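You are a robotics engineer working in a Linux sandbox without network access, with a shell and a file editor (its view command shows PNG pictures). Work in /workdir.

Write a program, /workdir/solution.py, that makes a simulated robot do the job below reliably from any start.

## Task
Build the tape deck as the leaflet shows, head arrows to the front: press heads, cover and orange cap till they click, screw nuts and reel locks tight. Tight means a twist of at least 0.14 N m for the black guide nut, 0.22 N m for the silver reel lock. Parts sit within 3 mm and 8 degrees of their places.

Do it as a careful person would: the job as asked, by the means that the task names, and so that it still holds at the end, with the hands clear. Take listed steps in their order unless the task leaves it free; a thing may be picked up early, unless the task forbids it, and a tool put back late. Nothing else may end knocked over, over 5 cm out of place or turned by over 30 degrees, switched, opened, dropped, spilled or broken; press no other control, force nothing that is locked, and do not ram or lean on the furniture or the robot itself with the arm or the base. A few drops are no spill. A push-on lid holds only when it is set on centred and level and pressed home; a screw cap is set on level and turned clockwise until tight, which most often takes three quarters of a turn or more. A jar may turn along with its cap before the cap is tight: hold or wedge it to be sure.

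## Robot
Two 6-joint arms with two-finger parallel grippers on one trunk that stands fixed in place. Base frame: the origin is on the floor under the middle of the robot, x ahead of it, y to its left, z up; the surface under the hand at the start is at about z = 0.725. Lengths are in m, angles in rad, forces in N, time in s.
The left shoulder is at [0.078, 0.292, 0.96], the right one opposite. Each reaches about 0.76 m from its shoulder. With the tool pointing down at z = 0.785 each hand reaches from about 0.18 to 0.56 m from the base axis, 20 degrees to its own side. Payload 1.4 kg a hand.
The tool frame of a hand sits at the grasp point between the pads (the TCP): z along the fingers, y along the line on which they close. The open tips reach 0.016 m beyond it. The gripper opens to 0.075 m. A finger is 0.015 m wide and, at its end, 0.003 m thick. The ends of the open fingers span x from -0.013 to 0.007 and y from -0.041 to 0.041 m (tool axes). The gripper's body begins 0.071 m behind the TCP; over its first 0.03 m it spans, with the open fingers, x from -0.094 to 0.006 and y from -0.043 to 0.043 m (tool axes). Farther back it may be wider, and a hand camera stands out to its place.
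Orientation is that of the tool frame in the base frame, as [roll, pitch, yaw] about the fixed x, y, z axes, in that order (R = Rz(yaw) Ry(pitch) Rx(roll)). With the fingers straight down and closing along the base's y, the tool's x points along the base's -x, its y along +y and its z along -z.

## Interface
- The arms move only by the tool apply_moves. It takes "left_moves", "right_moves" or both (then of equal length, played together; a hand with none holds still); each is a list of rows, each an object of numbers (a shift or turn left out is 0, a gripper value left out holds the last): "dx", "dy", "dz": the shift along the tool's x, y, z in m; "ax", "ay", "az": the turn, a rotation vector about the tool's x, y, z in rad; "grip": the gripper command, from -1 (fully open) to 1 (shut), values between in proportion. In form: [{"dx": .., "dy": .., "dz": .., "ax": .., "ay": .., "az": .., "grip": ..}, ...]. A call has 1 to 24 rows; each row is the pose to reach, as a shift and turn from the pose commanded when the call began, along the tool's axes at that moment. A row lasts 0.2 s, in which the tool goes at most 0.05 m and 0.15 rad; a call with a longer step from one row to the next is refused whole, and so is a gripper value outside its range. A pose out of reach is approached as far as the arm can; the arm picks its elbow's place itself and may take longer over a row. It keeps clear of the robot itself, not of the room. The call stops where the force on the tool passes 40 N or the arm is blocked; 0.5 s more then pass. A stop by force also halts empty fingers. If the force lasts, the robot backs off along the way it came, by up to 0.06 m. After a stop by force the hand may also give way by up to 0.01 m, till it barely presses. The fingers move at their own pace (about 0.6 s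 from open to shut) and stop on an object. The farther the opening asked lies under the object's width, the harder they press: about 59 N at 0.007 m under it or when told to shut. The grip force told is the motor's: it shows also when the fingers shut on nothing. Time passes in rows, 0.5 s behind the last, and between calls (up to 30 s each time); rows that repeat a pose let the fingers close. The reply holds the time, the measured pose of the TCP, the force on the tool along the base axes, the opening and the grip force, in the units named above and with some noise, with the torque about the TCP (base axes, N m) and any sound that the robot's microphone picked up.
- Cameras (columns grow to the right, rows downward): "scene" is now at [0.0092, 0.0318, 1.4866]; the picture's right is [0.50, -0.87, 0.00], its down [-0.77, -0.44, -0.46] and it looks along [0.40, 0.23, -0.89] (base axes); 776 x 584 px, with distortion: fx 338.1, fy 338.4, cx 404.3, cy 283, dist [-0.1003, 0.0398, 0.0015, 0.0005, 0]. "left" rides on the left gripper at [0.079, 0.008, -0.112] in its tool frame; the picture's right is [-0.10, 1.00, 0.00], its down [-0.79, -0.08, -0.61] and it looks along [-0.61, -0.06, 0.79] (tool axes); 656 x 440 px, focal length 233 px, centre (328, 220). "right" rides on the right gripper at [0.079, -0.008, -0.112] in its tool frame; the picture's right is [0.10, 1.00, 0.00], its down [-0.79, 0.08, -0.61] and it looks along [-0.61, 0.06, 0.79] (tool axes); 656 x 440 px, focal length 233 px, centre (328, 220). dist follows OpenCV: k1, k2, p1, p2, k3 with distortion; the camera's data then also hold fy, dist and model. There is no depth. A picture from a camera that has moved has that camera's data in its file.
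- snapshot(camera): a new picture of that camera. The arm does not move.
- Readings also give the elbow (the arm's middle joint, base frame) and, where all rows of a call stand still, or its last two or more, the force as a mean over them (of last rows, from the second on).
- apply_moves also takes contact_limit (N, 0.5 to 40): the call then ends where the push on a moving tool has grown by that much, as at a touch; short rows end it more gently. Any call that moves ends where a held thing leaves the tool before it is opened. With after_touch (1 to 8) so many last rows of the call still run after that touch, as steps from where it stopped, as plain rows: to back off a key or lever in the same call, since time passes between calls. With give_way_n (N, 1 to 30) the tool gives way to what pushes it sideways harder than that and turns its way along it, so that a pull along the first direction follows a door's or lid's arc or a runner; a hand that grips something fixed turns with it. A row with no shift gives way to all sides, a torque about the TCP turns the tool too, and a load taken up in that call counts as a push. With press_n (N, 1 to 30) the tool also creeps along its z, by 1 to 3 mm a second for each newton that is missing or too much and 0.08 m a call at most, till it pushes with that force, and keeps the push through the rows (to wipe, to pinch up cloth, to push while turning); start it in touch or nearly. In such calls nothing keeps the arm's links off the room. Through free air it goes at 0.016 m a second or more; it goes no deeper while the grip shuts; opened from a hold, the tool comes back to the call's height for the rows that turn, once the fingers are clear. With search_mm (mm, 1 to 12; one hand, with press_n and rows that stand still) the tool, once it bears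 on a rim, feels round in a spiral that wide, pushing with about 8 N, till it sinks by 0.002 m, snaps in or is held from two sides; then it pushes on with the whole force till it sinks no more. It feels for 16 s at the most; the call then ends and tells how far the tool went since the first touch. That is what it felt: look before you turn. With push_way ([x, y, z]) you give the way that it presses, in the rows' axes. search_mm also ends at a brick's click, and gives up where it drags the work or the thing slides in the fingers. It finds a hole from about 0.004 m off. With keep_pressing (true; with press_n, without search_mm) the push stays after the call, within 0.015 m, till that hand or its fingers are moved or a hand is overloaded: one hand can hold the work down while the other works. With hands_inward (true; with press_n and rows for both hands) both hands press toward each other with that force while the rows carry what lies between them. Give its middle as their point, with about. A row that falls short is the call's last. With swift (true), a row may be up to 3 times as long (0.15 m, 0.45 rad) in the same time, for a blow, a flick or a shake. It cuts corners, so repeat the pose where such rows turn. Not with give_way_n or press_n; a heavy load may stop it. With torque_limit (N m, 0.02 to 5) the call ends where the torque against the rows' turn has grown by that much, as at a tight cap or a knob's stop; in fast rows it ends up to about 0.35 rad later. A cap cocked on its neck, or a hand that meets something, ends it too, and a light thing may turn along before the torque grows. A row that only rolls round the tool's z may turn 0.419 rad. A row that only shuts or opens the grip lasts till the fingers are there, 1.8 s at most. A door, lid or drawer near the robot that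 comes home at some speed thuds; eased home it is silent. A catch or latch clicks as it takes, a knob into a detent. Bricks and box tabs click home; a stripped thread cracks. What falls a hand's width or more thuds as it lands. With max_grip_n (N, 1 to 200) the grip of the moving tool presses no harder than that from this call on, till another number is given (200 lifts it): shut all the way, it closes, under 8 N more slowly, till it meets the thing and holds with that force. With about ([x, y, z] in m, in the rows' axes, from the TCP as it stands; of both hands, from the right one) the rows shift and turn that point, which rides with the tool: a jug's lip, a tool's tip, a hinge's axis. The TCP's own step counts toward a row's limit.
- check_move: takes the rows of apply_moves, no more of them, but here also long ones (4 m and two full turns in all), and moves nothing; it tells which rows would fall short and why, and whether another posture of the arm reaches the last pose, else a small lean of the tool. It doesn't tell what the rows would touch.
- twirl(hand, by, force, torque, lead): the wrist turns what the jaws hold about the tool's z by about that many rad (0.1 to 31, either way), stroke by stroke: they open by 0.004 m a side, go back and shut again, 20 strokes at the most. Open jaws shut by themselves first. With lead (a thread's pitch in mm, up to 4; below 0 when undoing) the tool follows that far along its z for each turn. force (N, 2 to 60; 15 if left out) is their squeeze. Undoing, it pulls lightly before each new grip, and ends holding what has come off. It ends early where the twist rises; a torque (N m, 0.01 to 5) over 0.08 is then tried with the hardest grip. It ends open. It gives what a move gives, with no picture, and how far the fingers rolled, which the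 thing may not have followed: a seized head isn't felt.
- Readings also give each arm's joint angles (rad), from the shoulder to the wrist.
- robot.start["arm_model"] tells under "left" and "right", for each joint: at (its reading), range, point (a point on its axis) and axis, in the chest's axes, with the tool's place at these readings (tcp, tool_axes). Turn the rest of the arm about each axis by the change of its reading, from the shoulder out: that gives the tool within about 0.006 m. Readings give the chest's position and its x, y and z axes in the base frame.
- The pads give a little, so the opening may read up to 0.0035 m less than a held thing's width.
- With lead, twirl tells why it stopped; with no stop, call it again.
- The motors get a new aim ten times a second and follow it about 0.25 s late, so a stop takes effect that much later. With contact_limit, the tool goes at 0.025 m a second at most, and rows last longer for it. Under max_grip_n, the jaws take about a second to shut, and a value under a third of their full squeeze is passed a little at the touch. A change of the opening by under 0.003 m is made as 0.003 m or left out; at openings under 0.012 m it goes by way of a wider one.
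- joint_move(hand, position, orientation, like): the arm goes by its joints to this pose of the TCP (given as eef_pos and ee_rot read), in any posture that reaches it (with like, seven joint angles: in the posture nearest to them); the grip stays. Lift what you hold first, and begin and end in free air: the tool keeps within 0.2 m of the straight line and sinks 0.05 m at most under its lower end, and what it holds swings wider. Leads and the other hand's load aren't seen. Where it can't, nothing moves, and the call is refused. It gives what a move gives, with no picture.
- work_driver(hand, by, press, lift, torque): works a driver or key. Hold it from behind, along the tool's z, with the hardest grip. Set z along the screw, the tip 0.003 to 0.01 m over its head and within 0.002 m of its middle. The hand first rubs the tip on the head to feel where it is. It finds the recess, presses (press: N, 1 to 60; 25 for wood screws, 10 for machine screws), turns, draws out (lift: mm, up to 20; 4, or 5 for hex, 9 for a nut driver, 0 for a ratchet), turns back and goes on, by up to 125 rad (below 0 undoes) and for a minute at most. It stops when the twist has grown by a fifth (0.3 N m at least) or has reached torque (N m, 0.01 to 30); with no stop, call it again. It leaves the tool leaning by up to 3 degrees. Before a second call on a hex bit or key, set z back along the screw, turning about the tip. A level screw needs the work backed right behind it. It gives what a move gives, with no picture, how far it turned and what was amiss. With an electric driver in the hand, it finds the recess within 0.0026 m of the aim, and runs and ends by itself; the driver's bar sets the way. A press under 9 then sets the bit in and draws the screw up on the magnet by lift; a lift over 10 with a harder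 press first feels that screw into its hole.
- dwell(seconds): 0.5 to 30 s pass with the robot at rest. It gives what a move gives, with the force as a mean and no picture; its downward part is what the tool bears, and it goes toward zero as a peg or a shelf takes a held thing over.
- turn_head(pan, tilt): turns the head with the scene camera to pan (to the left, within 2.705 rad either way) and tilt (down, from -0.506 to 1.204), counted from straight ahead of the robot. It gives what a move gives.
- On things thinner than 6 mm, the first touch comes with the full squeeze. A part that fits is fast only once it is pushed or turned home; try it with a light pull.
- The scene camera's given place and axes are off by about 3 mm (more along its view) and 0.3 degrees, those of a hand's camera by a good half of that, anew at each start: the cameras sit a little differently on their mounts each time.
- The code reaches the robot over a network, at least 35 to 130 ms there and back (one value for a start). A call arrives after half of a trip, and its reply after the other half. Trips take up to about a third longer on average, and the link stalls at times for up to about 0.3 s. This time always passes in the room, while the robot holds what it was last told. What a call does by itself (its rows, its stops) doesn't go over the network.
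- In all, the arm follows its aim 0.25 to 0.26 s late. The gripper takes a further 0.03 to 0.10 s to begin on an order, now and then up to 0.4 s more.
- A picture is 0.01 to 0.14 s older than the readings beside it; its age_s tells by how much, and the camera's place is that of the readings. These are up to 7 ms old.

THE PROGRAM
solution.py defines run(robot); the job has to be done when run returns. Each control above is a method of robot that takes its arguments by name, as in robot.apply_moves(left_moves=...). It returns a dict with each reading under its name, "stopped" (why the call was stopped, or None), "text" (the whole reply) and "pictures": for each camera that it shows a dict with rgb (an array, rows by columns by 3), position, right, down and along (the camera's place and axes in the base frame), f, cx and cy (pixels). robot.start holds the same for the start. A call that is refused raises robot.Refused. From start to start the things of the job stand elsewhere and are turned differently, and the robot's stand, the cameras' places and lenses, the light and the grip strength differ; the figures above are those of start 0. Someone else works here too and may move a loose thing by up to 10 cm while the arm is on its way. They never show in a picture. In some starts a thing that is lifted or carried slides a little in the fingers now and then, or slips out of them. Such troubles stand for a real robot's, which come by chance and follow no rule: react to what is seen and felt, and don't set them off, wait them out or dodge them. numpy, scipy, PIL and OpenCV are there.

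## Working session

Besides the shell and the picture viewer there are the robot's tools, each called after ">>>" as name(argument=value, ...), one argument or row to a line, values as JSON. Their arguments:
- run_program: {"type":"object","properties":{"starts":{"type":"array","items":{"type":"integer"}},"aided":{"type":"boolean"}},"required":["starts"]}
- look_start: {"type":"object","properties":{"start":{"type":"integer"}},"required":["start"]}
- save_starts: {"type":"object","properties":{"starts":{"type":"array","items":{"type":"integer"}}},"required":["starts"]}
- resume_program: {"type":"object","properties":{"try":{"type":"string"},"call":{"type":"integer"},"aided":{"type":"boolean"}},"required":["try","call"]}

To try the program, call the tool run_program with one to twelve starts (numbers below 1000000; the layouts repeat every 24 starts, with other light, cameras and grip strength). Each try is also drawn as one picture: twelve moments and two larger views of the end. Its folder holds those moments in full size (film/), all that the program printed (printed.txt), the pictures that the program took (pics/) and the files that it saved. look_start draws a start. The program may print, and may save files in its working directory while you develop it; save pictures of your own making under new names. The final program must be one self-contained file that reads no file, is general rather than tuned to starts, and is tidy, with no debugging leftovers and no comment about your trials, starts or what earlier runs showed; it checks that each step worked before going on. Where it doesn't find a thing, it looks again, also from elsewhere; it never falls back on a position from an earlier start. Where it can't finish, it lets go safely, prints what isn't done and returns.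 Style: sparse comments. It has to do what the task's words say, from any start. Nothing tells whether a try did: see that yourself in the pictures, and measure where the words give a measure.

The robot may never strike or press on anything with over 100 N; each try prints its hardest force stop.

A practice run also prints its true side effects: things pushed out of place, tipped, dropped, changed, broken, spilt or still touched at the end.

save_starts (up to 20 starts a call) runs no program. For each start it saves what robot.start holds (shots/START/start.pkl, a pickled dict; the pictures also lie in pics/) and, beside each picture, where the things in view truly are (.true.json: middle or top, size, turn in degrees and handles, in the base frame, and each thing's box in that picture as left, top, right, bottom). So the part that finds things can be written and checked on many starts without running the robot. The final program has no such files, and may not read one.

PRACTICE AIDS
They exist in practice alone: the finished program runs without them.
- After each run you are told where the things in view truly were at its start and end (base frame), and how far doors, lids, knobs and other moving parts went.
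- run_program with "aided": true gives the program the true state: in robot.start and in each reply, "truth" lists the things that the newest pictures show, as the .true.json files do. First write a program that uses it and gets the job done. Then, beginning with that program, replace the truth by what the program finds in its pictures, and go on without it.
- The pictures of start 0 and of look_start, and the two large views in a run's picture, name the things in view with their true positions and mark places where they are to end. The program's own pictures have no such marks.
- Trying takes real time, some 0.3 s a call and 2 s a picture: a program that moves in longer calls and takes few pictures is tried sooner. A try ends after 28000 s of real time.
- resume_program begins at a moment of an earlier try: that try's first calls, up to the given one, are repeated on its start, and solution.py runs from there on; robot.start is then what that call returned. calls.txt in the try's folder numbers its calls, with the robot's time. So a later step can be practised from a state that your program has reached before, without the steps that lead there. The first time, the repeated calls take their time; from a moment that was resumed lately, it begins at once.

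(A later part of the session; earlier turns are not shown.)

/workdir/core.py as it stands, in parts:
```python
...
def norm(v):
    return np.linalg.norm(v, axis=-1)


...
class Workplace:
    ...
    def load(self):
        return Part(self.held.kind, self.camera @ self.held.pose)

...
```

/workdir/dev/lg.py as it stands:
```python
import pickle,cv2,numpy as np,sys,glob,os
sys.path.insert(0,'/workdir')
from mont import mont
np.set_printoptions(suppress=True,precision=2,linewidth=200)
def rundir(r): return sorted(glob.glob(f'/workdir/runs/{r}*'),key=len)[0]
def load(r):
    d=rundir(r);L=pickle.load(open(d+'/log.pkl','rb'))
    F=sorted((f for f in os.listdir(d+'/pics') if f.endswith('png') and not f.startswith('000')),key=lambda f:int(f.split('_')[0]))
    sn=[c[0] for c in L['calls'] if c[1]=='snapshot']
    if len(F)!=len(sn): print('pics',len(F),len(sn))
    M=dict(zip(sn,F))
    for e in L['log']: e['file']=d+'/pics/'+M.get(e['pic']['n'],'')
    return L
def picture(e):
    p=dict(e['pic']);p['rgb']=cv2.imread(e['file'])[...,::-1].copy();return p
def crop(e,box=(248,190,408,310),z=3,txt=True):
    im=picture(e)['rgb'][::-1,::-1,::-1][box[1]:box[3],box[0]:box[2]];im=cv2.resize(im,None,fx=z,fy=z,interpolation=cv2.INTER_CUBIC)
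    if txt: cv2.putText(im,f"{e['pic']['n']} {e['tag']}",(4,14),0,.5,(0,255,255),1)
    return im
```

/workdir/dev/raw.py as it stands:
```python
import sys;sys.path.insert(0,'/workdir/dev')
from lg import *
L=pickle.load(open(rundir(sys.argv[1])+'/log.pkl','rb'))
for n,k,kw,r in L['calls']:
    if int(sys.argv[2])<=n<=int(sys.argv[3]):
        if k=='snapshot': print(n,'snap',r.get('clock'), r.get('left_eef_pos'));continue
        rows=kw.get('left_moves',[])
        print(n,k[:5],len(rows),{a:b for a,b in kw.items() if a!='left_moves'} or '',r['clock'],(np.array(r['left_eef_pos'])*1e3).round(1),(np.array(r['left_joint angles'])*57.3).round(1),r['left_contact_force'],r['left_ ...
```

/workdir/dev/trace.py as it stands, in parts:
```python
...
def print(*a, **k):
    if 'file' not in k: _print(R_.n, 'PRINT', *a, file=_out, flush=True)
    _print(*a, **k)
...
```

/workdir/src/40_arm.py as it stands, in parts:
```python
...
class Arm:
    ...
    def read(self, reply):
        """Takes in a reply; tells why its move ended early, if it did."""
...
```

View /workdir/v/a.png

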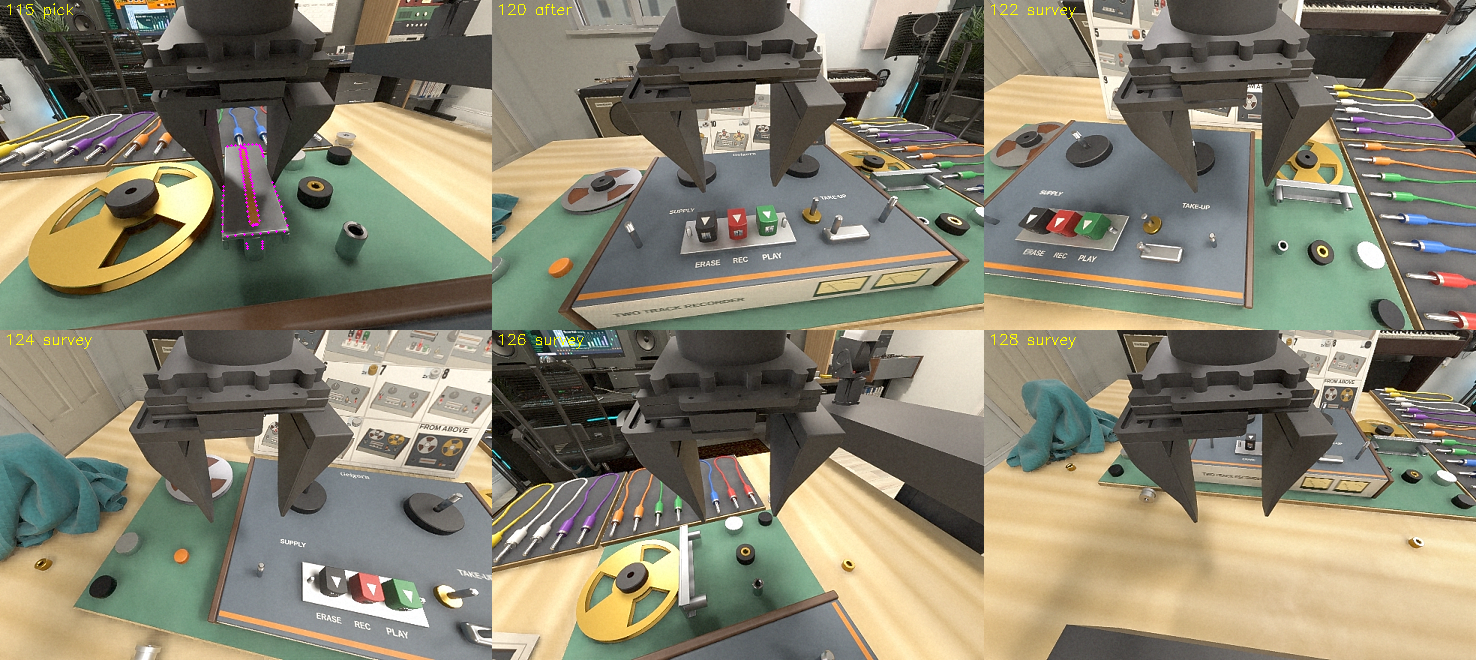

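```bash
cd /workdir && grep -l "left the tool" runs/*/out.txt; grep -H "left the tool" runs/*/out.txt | cut -c1-110; echo; grep -c "== 3" runs/*/out.txt | grep -v ":0"; cat src/20_models.py
```

```text
runs/009_start7/out.txt
runs/010_start13/out.txt
runs/010_start9/out.txt
runs/011_start13/out.txt
runs/014_start0/out.txt
runs/018_start11/out.txt
runs/018_start2/out.txt
runs/009_start7/out.txt:769    !! apply_moves stopped in row 5 (left hand): the held thing left the tool; the 
runs/010_start13/out.txt:47    !! apply_moves stopped in row 10 (left hand): the held thing left the tool; the
runs/010_start13/out.txt:47   SEARCH 3.8 ["left joints allow a turn about the tool's z of: [2.094, -2.094]", '
runs/010_start9/out.txt:22    !! apply_moves stopped in row 5 (left hand): the held thing left the tool; the c
runs/011_start13/out.txt:163    !! apply_moves stopped in row 15 (left hand): the held thing left the tool; th
runs/011_start13/out.txt:181    !! apply_moves stopped in row 14 (left hand): the held thing left the tool; th
runs/014_start0/out.txt:163    !! apply_moves stopped in row 13 (left hand): the held thing left the tool; the
runs/018_start11/out.txt:117    !! apply  the held thing left the tool; the commanded pose is now the 
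runs/018_start11/out.txt:117 PRINT head cover: stopped in row 8 (left hand): the held thing left the tool; the
runs/018_start2/out.txt:116    !! apply  the held thing left the tool; the commanded pose is now the 
runs/018_start2/out.txt:116 PRINT head cover: stopped in row 8 (left hand): the held thing left the tool; the 

runs/010_start10/out.txt:1
runs/011_start7/out.txt:1
runs/014_start7/out.txt:1
runs/018_start11/out.txt:1
runs/018_start2/out.txt:1
runs/018_start3/out.txt:1


# ---------------------------------------------------------------- shapes

# How the colour changes across an edge, from its outer to its inner side.
ANY = np.zeros(3)
BRIGHT = np.array([.3, .5, .2])
DARK = -BRIGHT
WARM = np.array([1., 0., -1.])
RED = np.array([1., -1., 0.])

# Hues as log(red / green) and log(green / blue), in light under which the deck's top has the colour SLATE.
HUES = {"grey": (.05, .06), "slate": (-.04, -.03), "board": (-.28, .22), "wood": (.19, .35), "green": (-.6, .52),
        "red": (1.05, .14), "brass": (.25, .68), "orange": (.6, .62), "brown": (.4, .3), "pink": (.55, .1),
        "teal": (-.7, -.05)}
MIRRORS = {"grey": 1, "steel": 1, "brass": 1, "ground": -1}  # metal shows its own hue only where it mirrors the sky
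SLATE = np.array([87., 91., 94.])


class Shape:
    """Solids, with the edges (point, tangent, outward, tint, spread) and painted faces that a camera finds."""

    def __init__(self):
        self.solids = Solids()
        self.edges = np.zeros((0, 13))
        self.faces = {}
        self.drums = []
        self.words = []

    @staticmethod
    def rows(points, tangent, out, tint, spread):
        n = len(points)
        return np.column_stack([points] + [np.broadcast_to(v, (n, 3)) for v in (tangent, out, tint)]
                               + [np.full(n, spread)])

    @classmethod
    def stretch(cls, a, b, out, tint, spread, n):
        a, b = np.array(a, float), np.array(b, float)
        return cls.rows(a + (np.arange(n)[:, None] + .5) / n * (b - a), (b - a) / norm(b - a), out, tint, spread)

    def line(self, a, b, out, tint, n, spread=1.):
        self.edges = np.vstack([self.edges, self.stretch(a, b, out, tint, spread, n)])

    def outline(self, points, z, tint, step, spread=1.):
        """A closed polygon, counter-clockwise."""
        points = np.c_[points, np.full(len(points), z)]
        for a, b in zip(points, np.roll(points, -1, 0)):
            along = (b - a) / norm(b - a)
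            self.line(a + along, b - along, np.cross(along, UP), tint, max(1, round(norm(b - a) / step)), spread)

    def ring(self, r, z, tint, at=(0, 0), n=32, spread=1.):
        out = circle(n)
        self.edges = np.vstack([self.edges, self.rows(r * out + (*at, z), np.cross(UP, out), out, tint, spread)])

    def face(self, paint, points, normal=UP):
        rows = np.c_[points, np.broadcast_to(normal, np.shape(points))]
        self.faces[paint] = np.vstack([self.faces.get(paint, np.zeros((0, 6))), rows])

    def drum(self, r, low, high, sides=None, at=(0, 0)):
        self.solids += Solids.hull(np.vstack([r * circle(16) + (*at, z) for z in (low, high)]))
        if sides is not None:
            self.drums.append((np.array([*at, 0.]), r, low, high, sides))

    def block(self, xs, ys, zs):
        self.solids += Solids.hull(corners(xs, ys, zs))

    def seen_from(self, eye):
        edges = [self.edges]
        for centre, r, low, high, tint in self.drums:
            d = (eye - centre)[:2]
            if norm(d) > max(1.2 * r, .25 * abs(eye[2] - high)):
                for side in (1, -1):
                    a = np.arctan2(d[1], d[0]) + side * np.arccos(r / norm(d))
                    out = np.array([np.cos(a), np.sin(a), 0])
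                    foot = centre + r * out
                    edges.append(self.stretch(foot + (low + 1.5) * UP, foot + (high - 1.5) * UP, out, tint, 1.3,
                                              max(2, round((high - low) / 3.5))))
        return np.vstack(edges)


def rectangle(x0, x1, y0, y1):
    return [(x0, y0), (x1, y0), (x1, y1), (x0, y1)]


# Places on the deck: x to the right and y to the back as seen from its front, z up from its top.
PEGS = [(-60, -70), (-30, -70), (0, -70)]
COVER_PINS = [(-79, -70), (19, -70)]
CAPSTAN, PINCH_PIN = (56, -58), (64, -86)
POSTS = [(-130, -72), (130, -72)]
SPINDLES = [(-83, 45), (83, 45)]
PAINT = .7


def deck_shape():
    s = Shape()
    s.block((-173, 173), (-124, 118.4), (BOARD_Z - DECK_Z, PAINT))
    s.face("slate", np.vstack([corners(range(-156, 157, 12), (0, 111), [PAINT]),
                               corners((-158, 158), range(-104, 112, 12), [PAINT])]))
    s.face("orange", corners(range(-160, 161, 10), [-113], [PAINT]))
    s.line((-160, -115.2, PAINT), (160, -115.2, PAINT), (0, -1, 0), WARM, 40)
    s.line((-160, -111, PAINT), (160, -111, PAINT), (0, 1, 0), WARM, 40)
    s.line((-160, 118.4, PAINT), (160, 118.4, PAINT), (0, 1, 0), ANY, 30, 1.5)
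    for side in (1, -1):
        s.line((165 * side, -107, PAINT), (165 * side, 113, PAINT), (-side, 0, 0), WARM, 30, 1.5)
    for at in SPINDLES:
        s.drum(29.8, 0, 11.7, at=at)
        s.face("black", 24 * circle(12) + (*at, 11.7))
        s.ring(29.8, PAINT, DARK, at, 36)
        s.ring(29.8, 11.7, DARK, at, 36)
        s.drum(3.8, 12, 44, ANY, at)
    for at in POSTS:
        s.drum(2.9, 0, 35, ANY, at)
    s.block((-85.6, 25.8), (-88.8, -51.2), (0, 6))
    s.outline(rectangle(-85.6, 25.8, -88.8, -51.2), 6, BRIGHT, 5, 1.5)
    for x, y in PEGS:
        s.block((x - 4.9, x + 4.9), (y - 5.9, y + 5.9), (6, 12.2))
        s.outline(rectangle(x - 4.9, x + 4.9, y - 5.9, y + 5.9), 12.2, ANY, 3.5)
    for at in COVER_PINS:
        s.drum(2.45, 6, 15, ANY, at)
    s.drum(9.7, 0, 6, at=CAPSTAN)
    s.ring(9.7, 5.9, WARM, CAPSTAN, 20)
    s.drum(2.9, 6, 30, ANY, CAPSTAN)
    s.block((57, 102), (-92, -78), (0, 7))
    s.drum(2.9, 7, 32, ANY, PINCH_PIN)
    # lettering: its centre of brightness and half size
    s.words = [(-96.25, -28.7, 18, 7), (99.6, -28.9, 21, 7), (-60, -97.9, 15, 6.5), (-30.75, -97.8, 11, 6.5),
               (-.7, -97.8, 13, 6.5), (1.4, 103.8, 21, 9)]
    return s


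def board_shape():
    s = Shape()
    s.block((-150, 150), (-350, 350), (-40, 0))
    s.outline(rectangle(-148.5, 148.5, -348.5, 348.5), 0, -RED, 8)
    return s


DECK, BOARD = deck_shape(), board_shape()
TABLE = Solids.hull(corners((100, 1200), (-1200, 1200), (TABLE_Z - 100, TABLE_Z)))
BODY = Solids.hull(corners((0, 170), (-470, 470), (600, 870))) + Solids.hull(corners((0, 125), (-470, 470), (870, 1100)))
STAND = Solids.hull([(x + 172 + z / 5, y, z) for x in (0, 100) for y in (-260, 260) for z in (-12, 300)])

FINGER = [(-7.5, 0, 16), (7, 0, 16), (-7.5, 3, 16), (7, 3, 16), (7, 0, -57), (7, 20, -57), (7, 20, -48),
          (-55, 0, -32), (-78, 0, -45), (-78, 0, -57), (-78, 20, -57), (-78, 20, -48)]
FINGERS = [Solids.hull(np.array(FINGER) * (1, side, 1)) for side in (1, -1)]
PALM = (Solids.hull(corners((-94, 6), (-46, 46), (-100, -57)))
        + Solids.hull(corners((-74, -14), (-30, 30), (-240, -100))))
CAMERA_BOX = Solids.hull(corners((0, 98), (-22, 22), (-135, -105)))


def gripper(opening):
    return FINGERS[0].at(frame((0, opening / 2, 0))) + FINGERS[1].at(frame((0, -opening / 2, 0))) + PALM


def fingertips(T, opening):
    return put(T, corners((-7.5, 7), (-opening / 2 - 2, opening / 2 + 2), [16]))


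def head_shape(paint):
    s = Shape()
    plan = [(8.9, 10.7), (-8.9, 10.7), (-8.9, -8), (-5, -10.1), (0, -10.7), (5, -10.1), (8.9, -8)]
    s.solids += Solids.hull([(x, y, z) for x, y in plan for z in (0, 20.8)])
    for z, way in ((0, -1), (20.8, 1)):
        s.outline(plan, z, ANY, 3, 1.5)
        s.face(paint, np.vstack([corners((-7, 7), (-6, 0, 5), [z]), corners((-6, 0, 6), [8.5], [z])]), way * UP)
        s.face(paint, corners([8.9 * way], (-5, 1, 8), (3, 10, 18)), (way, 0, 0))
        s.face(paint, corners((-6, 6), [10.3 * way], (3, 10, 18)), (0, way, 0))
    for x, y in plan[:3] + plan[-1:]:
        s.line((x, y, 2), (x, y, 19), (np.sign(x), np.sign(y), 0), ANY, 5, 1.5)
    s.outline([(4.3, 2.7), (-4.3, 2.7), (0, -7.3)], 21, BRIGHT, 1.6, .7)
    s.face("steel", [(-1.3, .7, 21), (1.3, .7, 21), (0, -.5, 21), (0, -2.5, 21)])
    s.outline(rectangle(-5.5, 5.5, -6.5, 6.5), 0, DARK, 2.5)
    return s


def cover_shape():
    s = Shape()
    s.block((-56, 56), (-19, 19), (20, 28))
    s.outline(rectangle(-56, 56, -19, 19), 28, ANY, 5, 1.8)
    s.outline(rectangle(-50, 50, -3, 3), 28, WARM, 4)
    s.face("grey", corners(range(-52, 53, 13), (-14, 14), [28]))
    s.face("orange", corners(range(-48, 49, 8), [0], [28]))
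    for x in (-1, 1):
        s.line((50 * x, -2, 28), (50 * x, 2, 28), (x, 0, 0), WARM, 4)
        s.drum(5, 0, 20, ANY, (49 * x, 0))
    return s


def round_shape(r, height, paint, tint=ANY, bore=None):
    s = Shape()
    s.drum(r, 0, height, tint)
    s.face(paint, np.vstack([r * circle(12) + (0, 0, z * height) for z in (.25, .75)]), np.vstack([circle(12)] * 2))
    for z, way in ((0, -1), (height, 1)):
        s.ring(r, z, tint, spread=1 if z else 1.5)
        s.face(paint, (r * .75 if bore is None else max(r * .75, (r + bore) / 2)) * circle(12) + (0, 0, z), way * UP)
        if bore:
            s.ring(bore, z, DARK, n=16, spread=1.3)
    if not bore:
        s.face("plain", 3.8 * circle(8) + (0, 0, height))
        s.ring(3.5, 0, ANY, n=16)
    return s


def pinch_shape():
    s = round_shape(14, 14, "black", bore=3.4)
    for z, way in ((0, -1), (14, 1)):
        s.ring(7, z, WARM, n=24)
        s.face("brass", 5.3 * circle(8) + (0, 0, z), way * UP)
    return s


def roller_shape():
    s = Shape()
    s.drum(10.8, 3.3, 12.7, ANY)
    for r, z in ((13, 1.6), (10.8, 8), (13, 14.4)):
        s.face("steel", r * circle(24) + (0, 0, z), circle(24))
    for inner, outer, way in ((3.3, 0, -1), (12.7, 16, 1)):
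        s.drum(13, *sorted((inner, outer)))
        s.ring(13, outer, ANY)
        s.ring(13, inner, ANY, spread=1.5)
        s.ring(3.7, outer, ANY, n=16, spread=.8)
        for paint in ("steel", "ground"):
            s.face(paint, 9.5 * circle(12) + (0, 0, outer), way * UP)
    return s


def reel_shape(paint):
    s = Shape()
    s.drum(63.5, 0, 10)
    s.ring(63.5, 10, ANY, n=80, spread=1.5)
    s.face(paint, 58.5 * circle(24) + (0, 0, 10))
    s.drum(18, 10, 22, DARK)
    s.face("black", 13 * circle(12) + (0, 0, 22))
    s.ring(18, 10, DARK)
    s.ring(18, 22, DARK)
    s.ring(4.3, 22, DARK, n=16)
    return s


class Kind:
    """A sort of part. Its frame lies in the middle of its foot, with the deck's axes once it is in place."""

    def __init__(self, name, shape, size, tips, turns=None, reversible=False, topples=True):
        self.name, self.shape, self.size = name, shape, np.array(size, float)
        self.middle = self.size[2] / 2 * UP
        self.tips = tips  # how far above the foot the fingertips stay
        self.turns = turns  # the turns about its axis that leave it the same; all if None
        self.reversible = reversible
        self.radius = norm(shape.solids.points[:, :2]).max()
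        yaws = np.arange(0, 360, 15) * DEG
        self.standing = [np.eye(4)] if turns is None else [spin(yaw) for yaw in yaws[:24 // len(turns)]]
        tips = [(0, 90, 0), (0, -90, 0), (90, 0, 0), (-90, 0, 0), (0, 180, 0)][:5 if turns else 1] if topples else []
        self.fallen = [spin(yaw) @ frame(turn=np.array(tip) * DEG) for tip in tips for yaw in yaws]
        if topples and turns is None and not reversible:
            self.fallen.append(frame(turn=(0, np.pi, 0)))
        self.leaning = [spin(yaw) @ frame(turn=(0, 45 * DEG, 0)) for yaw in yaws if turns is None]


ERASE, RECORD, PLAYBACK = (Kind(f"{paint} {name} head", head_shape(paint), (18, 21.5, 21), 9, [0])
                           for paint, name in (("black", "erase"), ("red", "record"), ("green", "playback")))
COVER = Kind("head cover", cover_shape(), (112, 38, 28), 16, [0, np.pi], topples=False)
SLEEVE = Kind("capstan sleeve", round_shape(6.1, 22, "grey", bore=3.4), (12, 12, 22), 8, reversible=True)
PINCH = Kind("rubber pinch roller", pinch_shape(), (28, 28, 14), 3, reversible=True)
CAP = Kind("orange roller cap", round_shape(9.6, 10, "orange", WARM), (19, 19, 10), 3.5)
SPACER = Kind("brass spacer", round_shape(7, 10, "brass", bore=3.4), (14, 14, 10), 3.5, reversible=True)
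ROLLER = Kind("guide roller", roller_shape(), (26, 26, 16), 1, reversible=True)
NUT = Kind("black guide nut", round_shape(12.4, 13, "black", DARK), (25, 25, 13), 4)
SILVER_REEL = Kind("full silver reel", reel_shape("steel"), (36, 36, 22), 11.5, topples=False)
GOLD_REEL = Kind("empty gold reel", reel_shape("brass"), (36, 36, 22), 11.5, topples=False)
LOCK = Kind("silver reel lock", round_shape(15.4, 14, "steel"), (31, 31, 14), 4)


class Step:
    """A part's place on the deck, the length of the pin that stands above it, and how the part is fixed."""

    def __init__(self, kind, at, seat, pin, fixing=None, torque=0):
        self.kind, self.seat, self.pin, self.fixing, self.torque = kind, frame((*at, seat)), pin, fixing, torque


LEAFLET = ([Step(kind, at, 6, 6, "click") for kind, at in zip((ERASE, RECORD, PLAYBACK), PEGS)]
           + [Step(COVER, np.mean(COVER_PINS, 0), 6, 9, "click"),
              Step(SLEEVE, CAPSTAN, 6, 24), Step(PINCH, PINCH_PIN, 10, 22), Step(CAP, PINCH_PIN, 24, 8, "click")]
           + [Step(SPACER, at, 0, 35) for at in POSTS] + [Step(ROLLER, at, 10, 25) for at in POSTS]
           + [Step(NUT, at, 26, 9, "screw", .14) for at in POSTS]
           + [Step(kind, at, 12, 32) for kind, at in zip((SILVER_REEL, GOLD_REEL), SPINDLES)]
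           + [Step(LOCK, at, 34, 10, "screw", .22) for at in SPINDLES])
KINDS = sorted({step.kind for step in LEAFLET}, key=lambda kind: (-kind.radius, kind.name))
```

```bash
cd /workdir && for r in 009_start7:769 010_start9:22 011_start13:163 011_start13:181 014_start0:163; do f=${r%%:*}; n=${r##*:}; echo "--- $f"; grep -n "^$n .*left the tool" runs/$f/out.txt | head -1 | cut -d: -f1 | while read l; do sed -n "$((l>5?l-5:1)),$((l))p" runs/$f/out.txt | sed 's/  */ /g' | cut -c1-140; done; done; python dev/show.py 018_start2 near 113 115 018_start11 114 116 018_start3 96 98
```

```text
--- 009_start7
765 at [ 0.24 0.26 -0.34 -0. 0. -0. ] [-1.5 -1.9 1.4]
766 look at 14 1.0 [0. 0. 0. 0. 0. 0.]
767 gripped 35.1 58.0 [ 0.12 -0.53 -0.63 -0. 0. -0. ]
768 look gripped 13 0.93 [0. 0. 0. 0. 0. 0.]
768 truth [-0.35 -0.72 -0.07 -0. 0. ]
769 !! apply_moves stopped in row 5 (left hand): the held thing left the tool; the commanded pose is now the measured one {'stopped in row 5
--- 010_start9
18 at [ 3.4 2.25 5.58 0.5 -0.81 -0.1 ] [1.4 0.6 3.4]
19 look at 9 0.75 0.85 [0. 0. 0. 0. 0. 0.]
20 gripped 35.4 53.1
21 look gripped 8 0.73 1.31 [0. 0. 0. 0. 0. 0.]
21 truth [ 0.43 0.04 -0.47 0.13 0. ]
22 !! apply_moves stopped in row 5 (left hand): the held thing left the tool; the commanded pose is now the measured one {'stopped in row 5 
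--- 011_start13
144 truth stroke [ 0. -0. 1.5] -22 0
150 STROKE False M [-0.03 -0.15 0.09] F [ 3.9 1.4 -0.2] heading -104.71 pads [-0.62 1.94 9.11] 25.1 
151 truth stroke [ 0. -0. 0.5] 109 0
157 STROKE False M [-0.06 -0.07 0.26] F [3.2 0.4 0.4] heading -103.62 pads [-0.16 0.97 9.41] 24.8 
158 truth stroke [ 0. -0. 0.5] -116 0
163 !! apply_moves stopped in row 15 (left hand): the held thing left the tool; the commanded pose is now the measured one {'stopped in row 
--- 011_start13
173 twist 2.08 [-0.07 0.05 0.05] [7.9 3.3 0. ] 
174 twist 1.94 [-0.02 0.02 0.03] [ 9.2 3.1 -0.5] 
175 twist 2.13 [-0.05 0.03 -0.03] [6.9 2.3 0.4] 
176 twist 2.12 [0. 0.04 0.04] [0.7 0.9 1.7] 
177 truth nottight [ 0. -0. 0.5] -118 0
181 !! apply_moves stopped in row 14 (left hand): the held thing left the tool; the commanded pose is now the measured one {'stopped in row 
--- 014_start0
145 stroke M 0.07 F [-0.1 1.4 0.7] from -123 to 67 pads [ 0.5 -1.8 9. ] 25.0
150 stroke M 0.06 F [ 7.8 -3.1 1.1] from -123 to 67 pads [ 0.3 -1.7 9.3] 25.0
151 !! apply_moves stopped in row 21 (left hand): the torque grew by the amount asked; the commanded pose is now the measured one {'stopped 
154 stroke M -0.12 F [-5.2 3.7 -0.1] from -87 to 67 pads [ 0.7 -1.4 8.6] 24.6
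162 TIGHTEN False 10.38 [0.2, 0.18, 0.24, 0.22, 0.27, 0.3, 0.22, 0.22] 57.6
163 !! apply_moves stopped in row 13 (left hand): the held thing left the tool; the commanded pose is now the measured one {'stopped in row 
```

View /workdir/v/a.png

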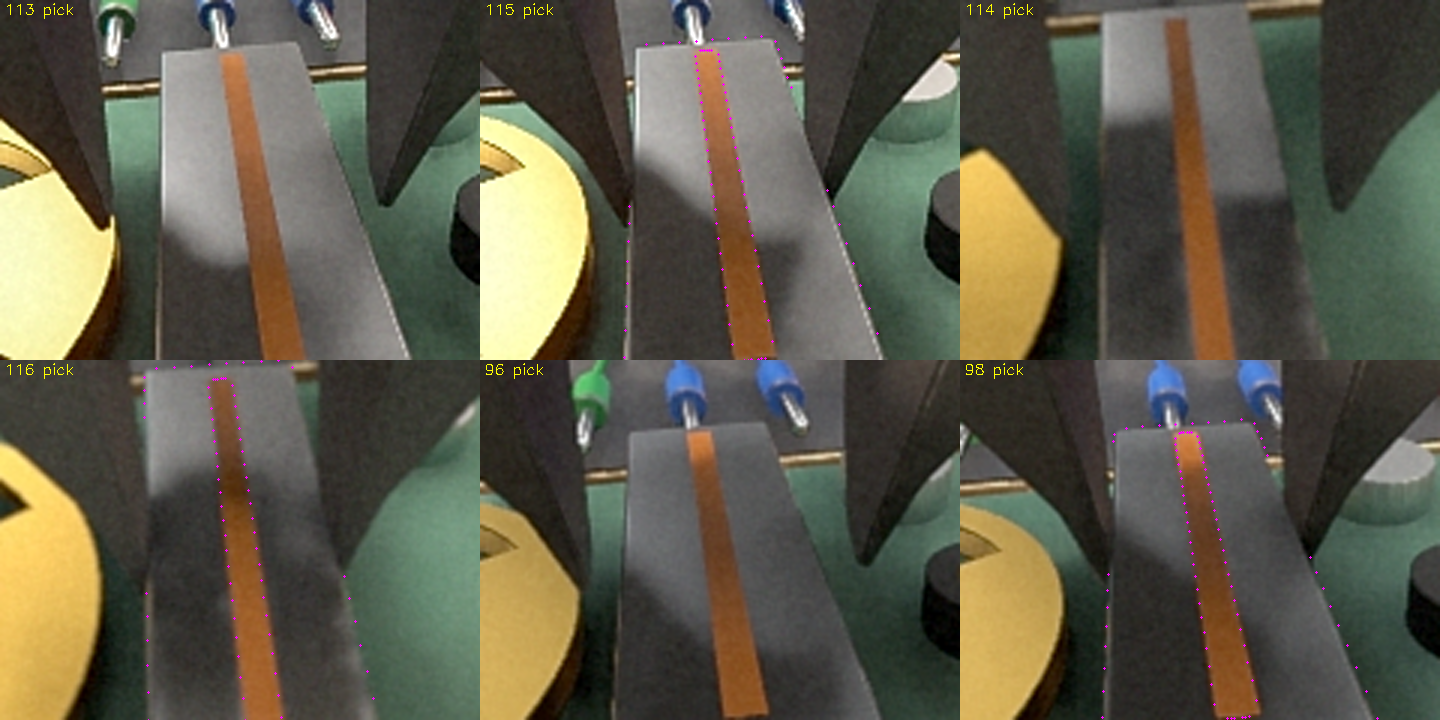

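```bash
cd /workdir && python dev/raw.py 009_start7 767 771 2>&1 | cut -c1-200; python dev/raw.py 010_start9 20 23 2>&1| cut -c1-200; python - <<'E'
import pickle,numpy as np,glob,re,collections
for r,n in (('009_start7',769),('010_start9',22),('018_start2',116),('018_start11',117)):
    L=pickle.load(open(f'/workdir/runs/{r}/log.pkl','rb'))
    c=[c for c in L['calls'] if c[0]==n]
    if c: print(r,[round(1e3*np.linalg.norm([x['dx'],x['dy'],x['dz']])) for x in c[0][2]['left_moves']][:10], c[0][3]['text'][:600] if r=='018_start2' else '')
C=collections.Counter()
for f in glob.glob('/workdir/runs/*/out.txt'):
    for m in re.finditer(r'(?:picked|gripped) (\d+\.?\d*)',open(f).read()):
        w=float(m.group(1)); C['cover' if w>36.5 else 'reel' if w>33 else 'lock' if w>29 else 'small']+=1
        if w>33: print(f.split('/')[-2],w,end='; ')
print(C)
E
python dev/show.py 018_start11 wide 121 123 125 127 018_start2 122 126
```

```text
767 apply 2  837.2 [597.8 544.6 773.1] [-24.7  63.2   0.   59.4  23.8  89.1  -0.2] [-1.7, -2.2, 1.5] 0.04 0.0351 58.0  last dz 0.0
768 snap None None
769 apply 15  839.3 [598.7 545.1 893.8] [-24.7  56.8   0.   44.1  44.8  89.2  -0.2] [3.6, 0.4, 0.7] -0.01 0.0 39.7  last dz -156.2
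770 apply 8  841.5 [550.1 356.9 872.8] [-6.9 32.6  0.  90.6 24.1 89.4  0.2] [7.6, 1.4, 0.2] -0.04 0.0 39.3  last dz -53.3
771 apply 1  842.3 [549.8 355.8 877.8] [-6.9 31.5  0.  91.5 23.3 89.   0.2] [5.3, 1.2, -0.6] 0.07 0.0 39.5  last dz -3.6
20 apply 2  38.4 [604.  583.9 760.5] [-27.3  72.4   0.   43.8  30.4  90.4  -1.3] [-1.0, -0.6, 2.9] -0.03 0.0354 53.1  last dz -0.0
21 snap None None
22 apply 16  40.2 [600.7 581.  825.9] [-27.2  69.7   0.   33.7  44.7  90.6  -1.2] [-9.9, -5.3, -0.9] -0.03 0.0 40.6  last dz -164.2
23 snap None None
009_start7 [32, 56, 81, 105, 129, 133, 141, 152, 165, 180] 
010_start9 [35, 58, 82, 105, 129, 132, 138, 145, 155, 167] 
018_start2 [14, 22, 30, 58, 85, 113, 122, 140, 164, 191] clock: 274.8
left_eef_pos: [0.5207, 0.0631, 0.8811]
left_ee_rot: [3.096, 0.328, 1.555]
left_contact_force: [-0.7, 0.2, -1.2]
left_ft_torque: [0.04, 0.02, 0.02]
left_finger_gap: 0.0
left_gripper_force: 35.9
left_joint angles: [0.461, 0.991, 0.0, 0.738, 1.225, 1.295, -1.093]
left_elbow: [0.276, 0.193, 1.1049]
right_eef_pos: [0.1424, -0.6052, 1.1116]
right_ee_rot: [3.142, 0.698, 1.843]
right_contact_force: [0.2, -0.1, -0.7]
right_ft_torque: [-0.03, -0.02, 0.03]
right_finger_gap: 0.0749
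right_gripper_force: 0.1
right_joint angles: [-1.309, -0.206, 0.0, 1.585, 1.063, 1.566, -0.007]
right_elbow: [0.
018_start11 [11, 20, 28, 57, 85, 114, 118, 125, 135, 148] 
010_start13 88.0; 018_start3 37.4; 018_start2 37.4; 014_start1 34.1; 011_start7 37.2; 010_start10 51.0; 010_start10 86.0; 010_start10 73.0; 010_start10 37.4; 009_start7 48.0; 009_start7 109.0; 009_start7 72.0; 009_start7 71.0; 009_start7 45.0; 009_start7 54.0; 009_start7 35.1; 009_start7 34.2; 011_start1 35.0; 014_start7 37.2; 018_start11 37.4; 010_start12 60.0; 010_start9 35.4; 013_start1 35.0; 011_start9 35.4; 010_start1 34.1; Counter({'small': 109, 'cover': 17, 'lock': 9, 'reel': 8})
```

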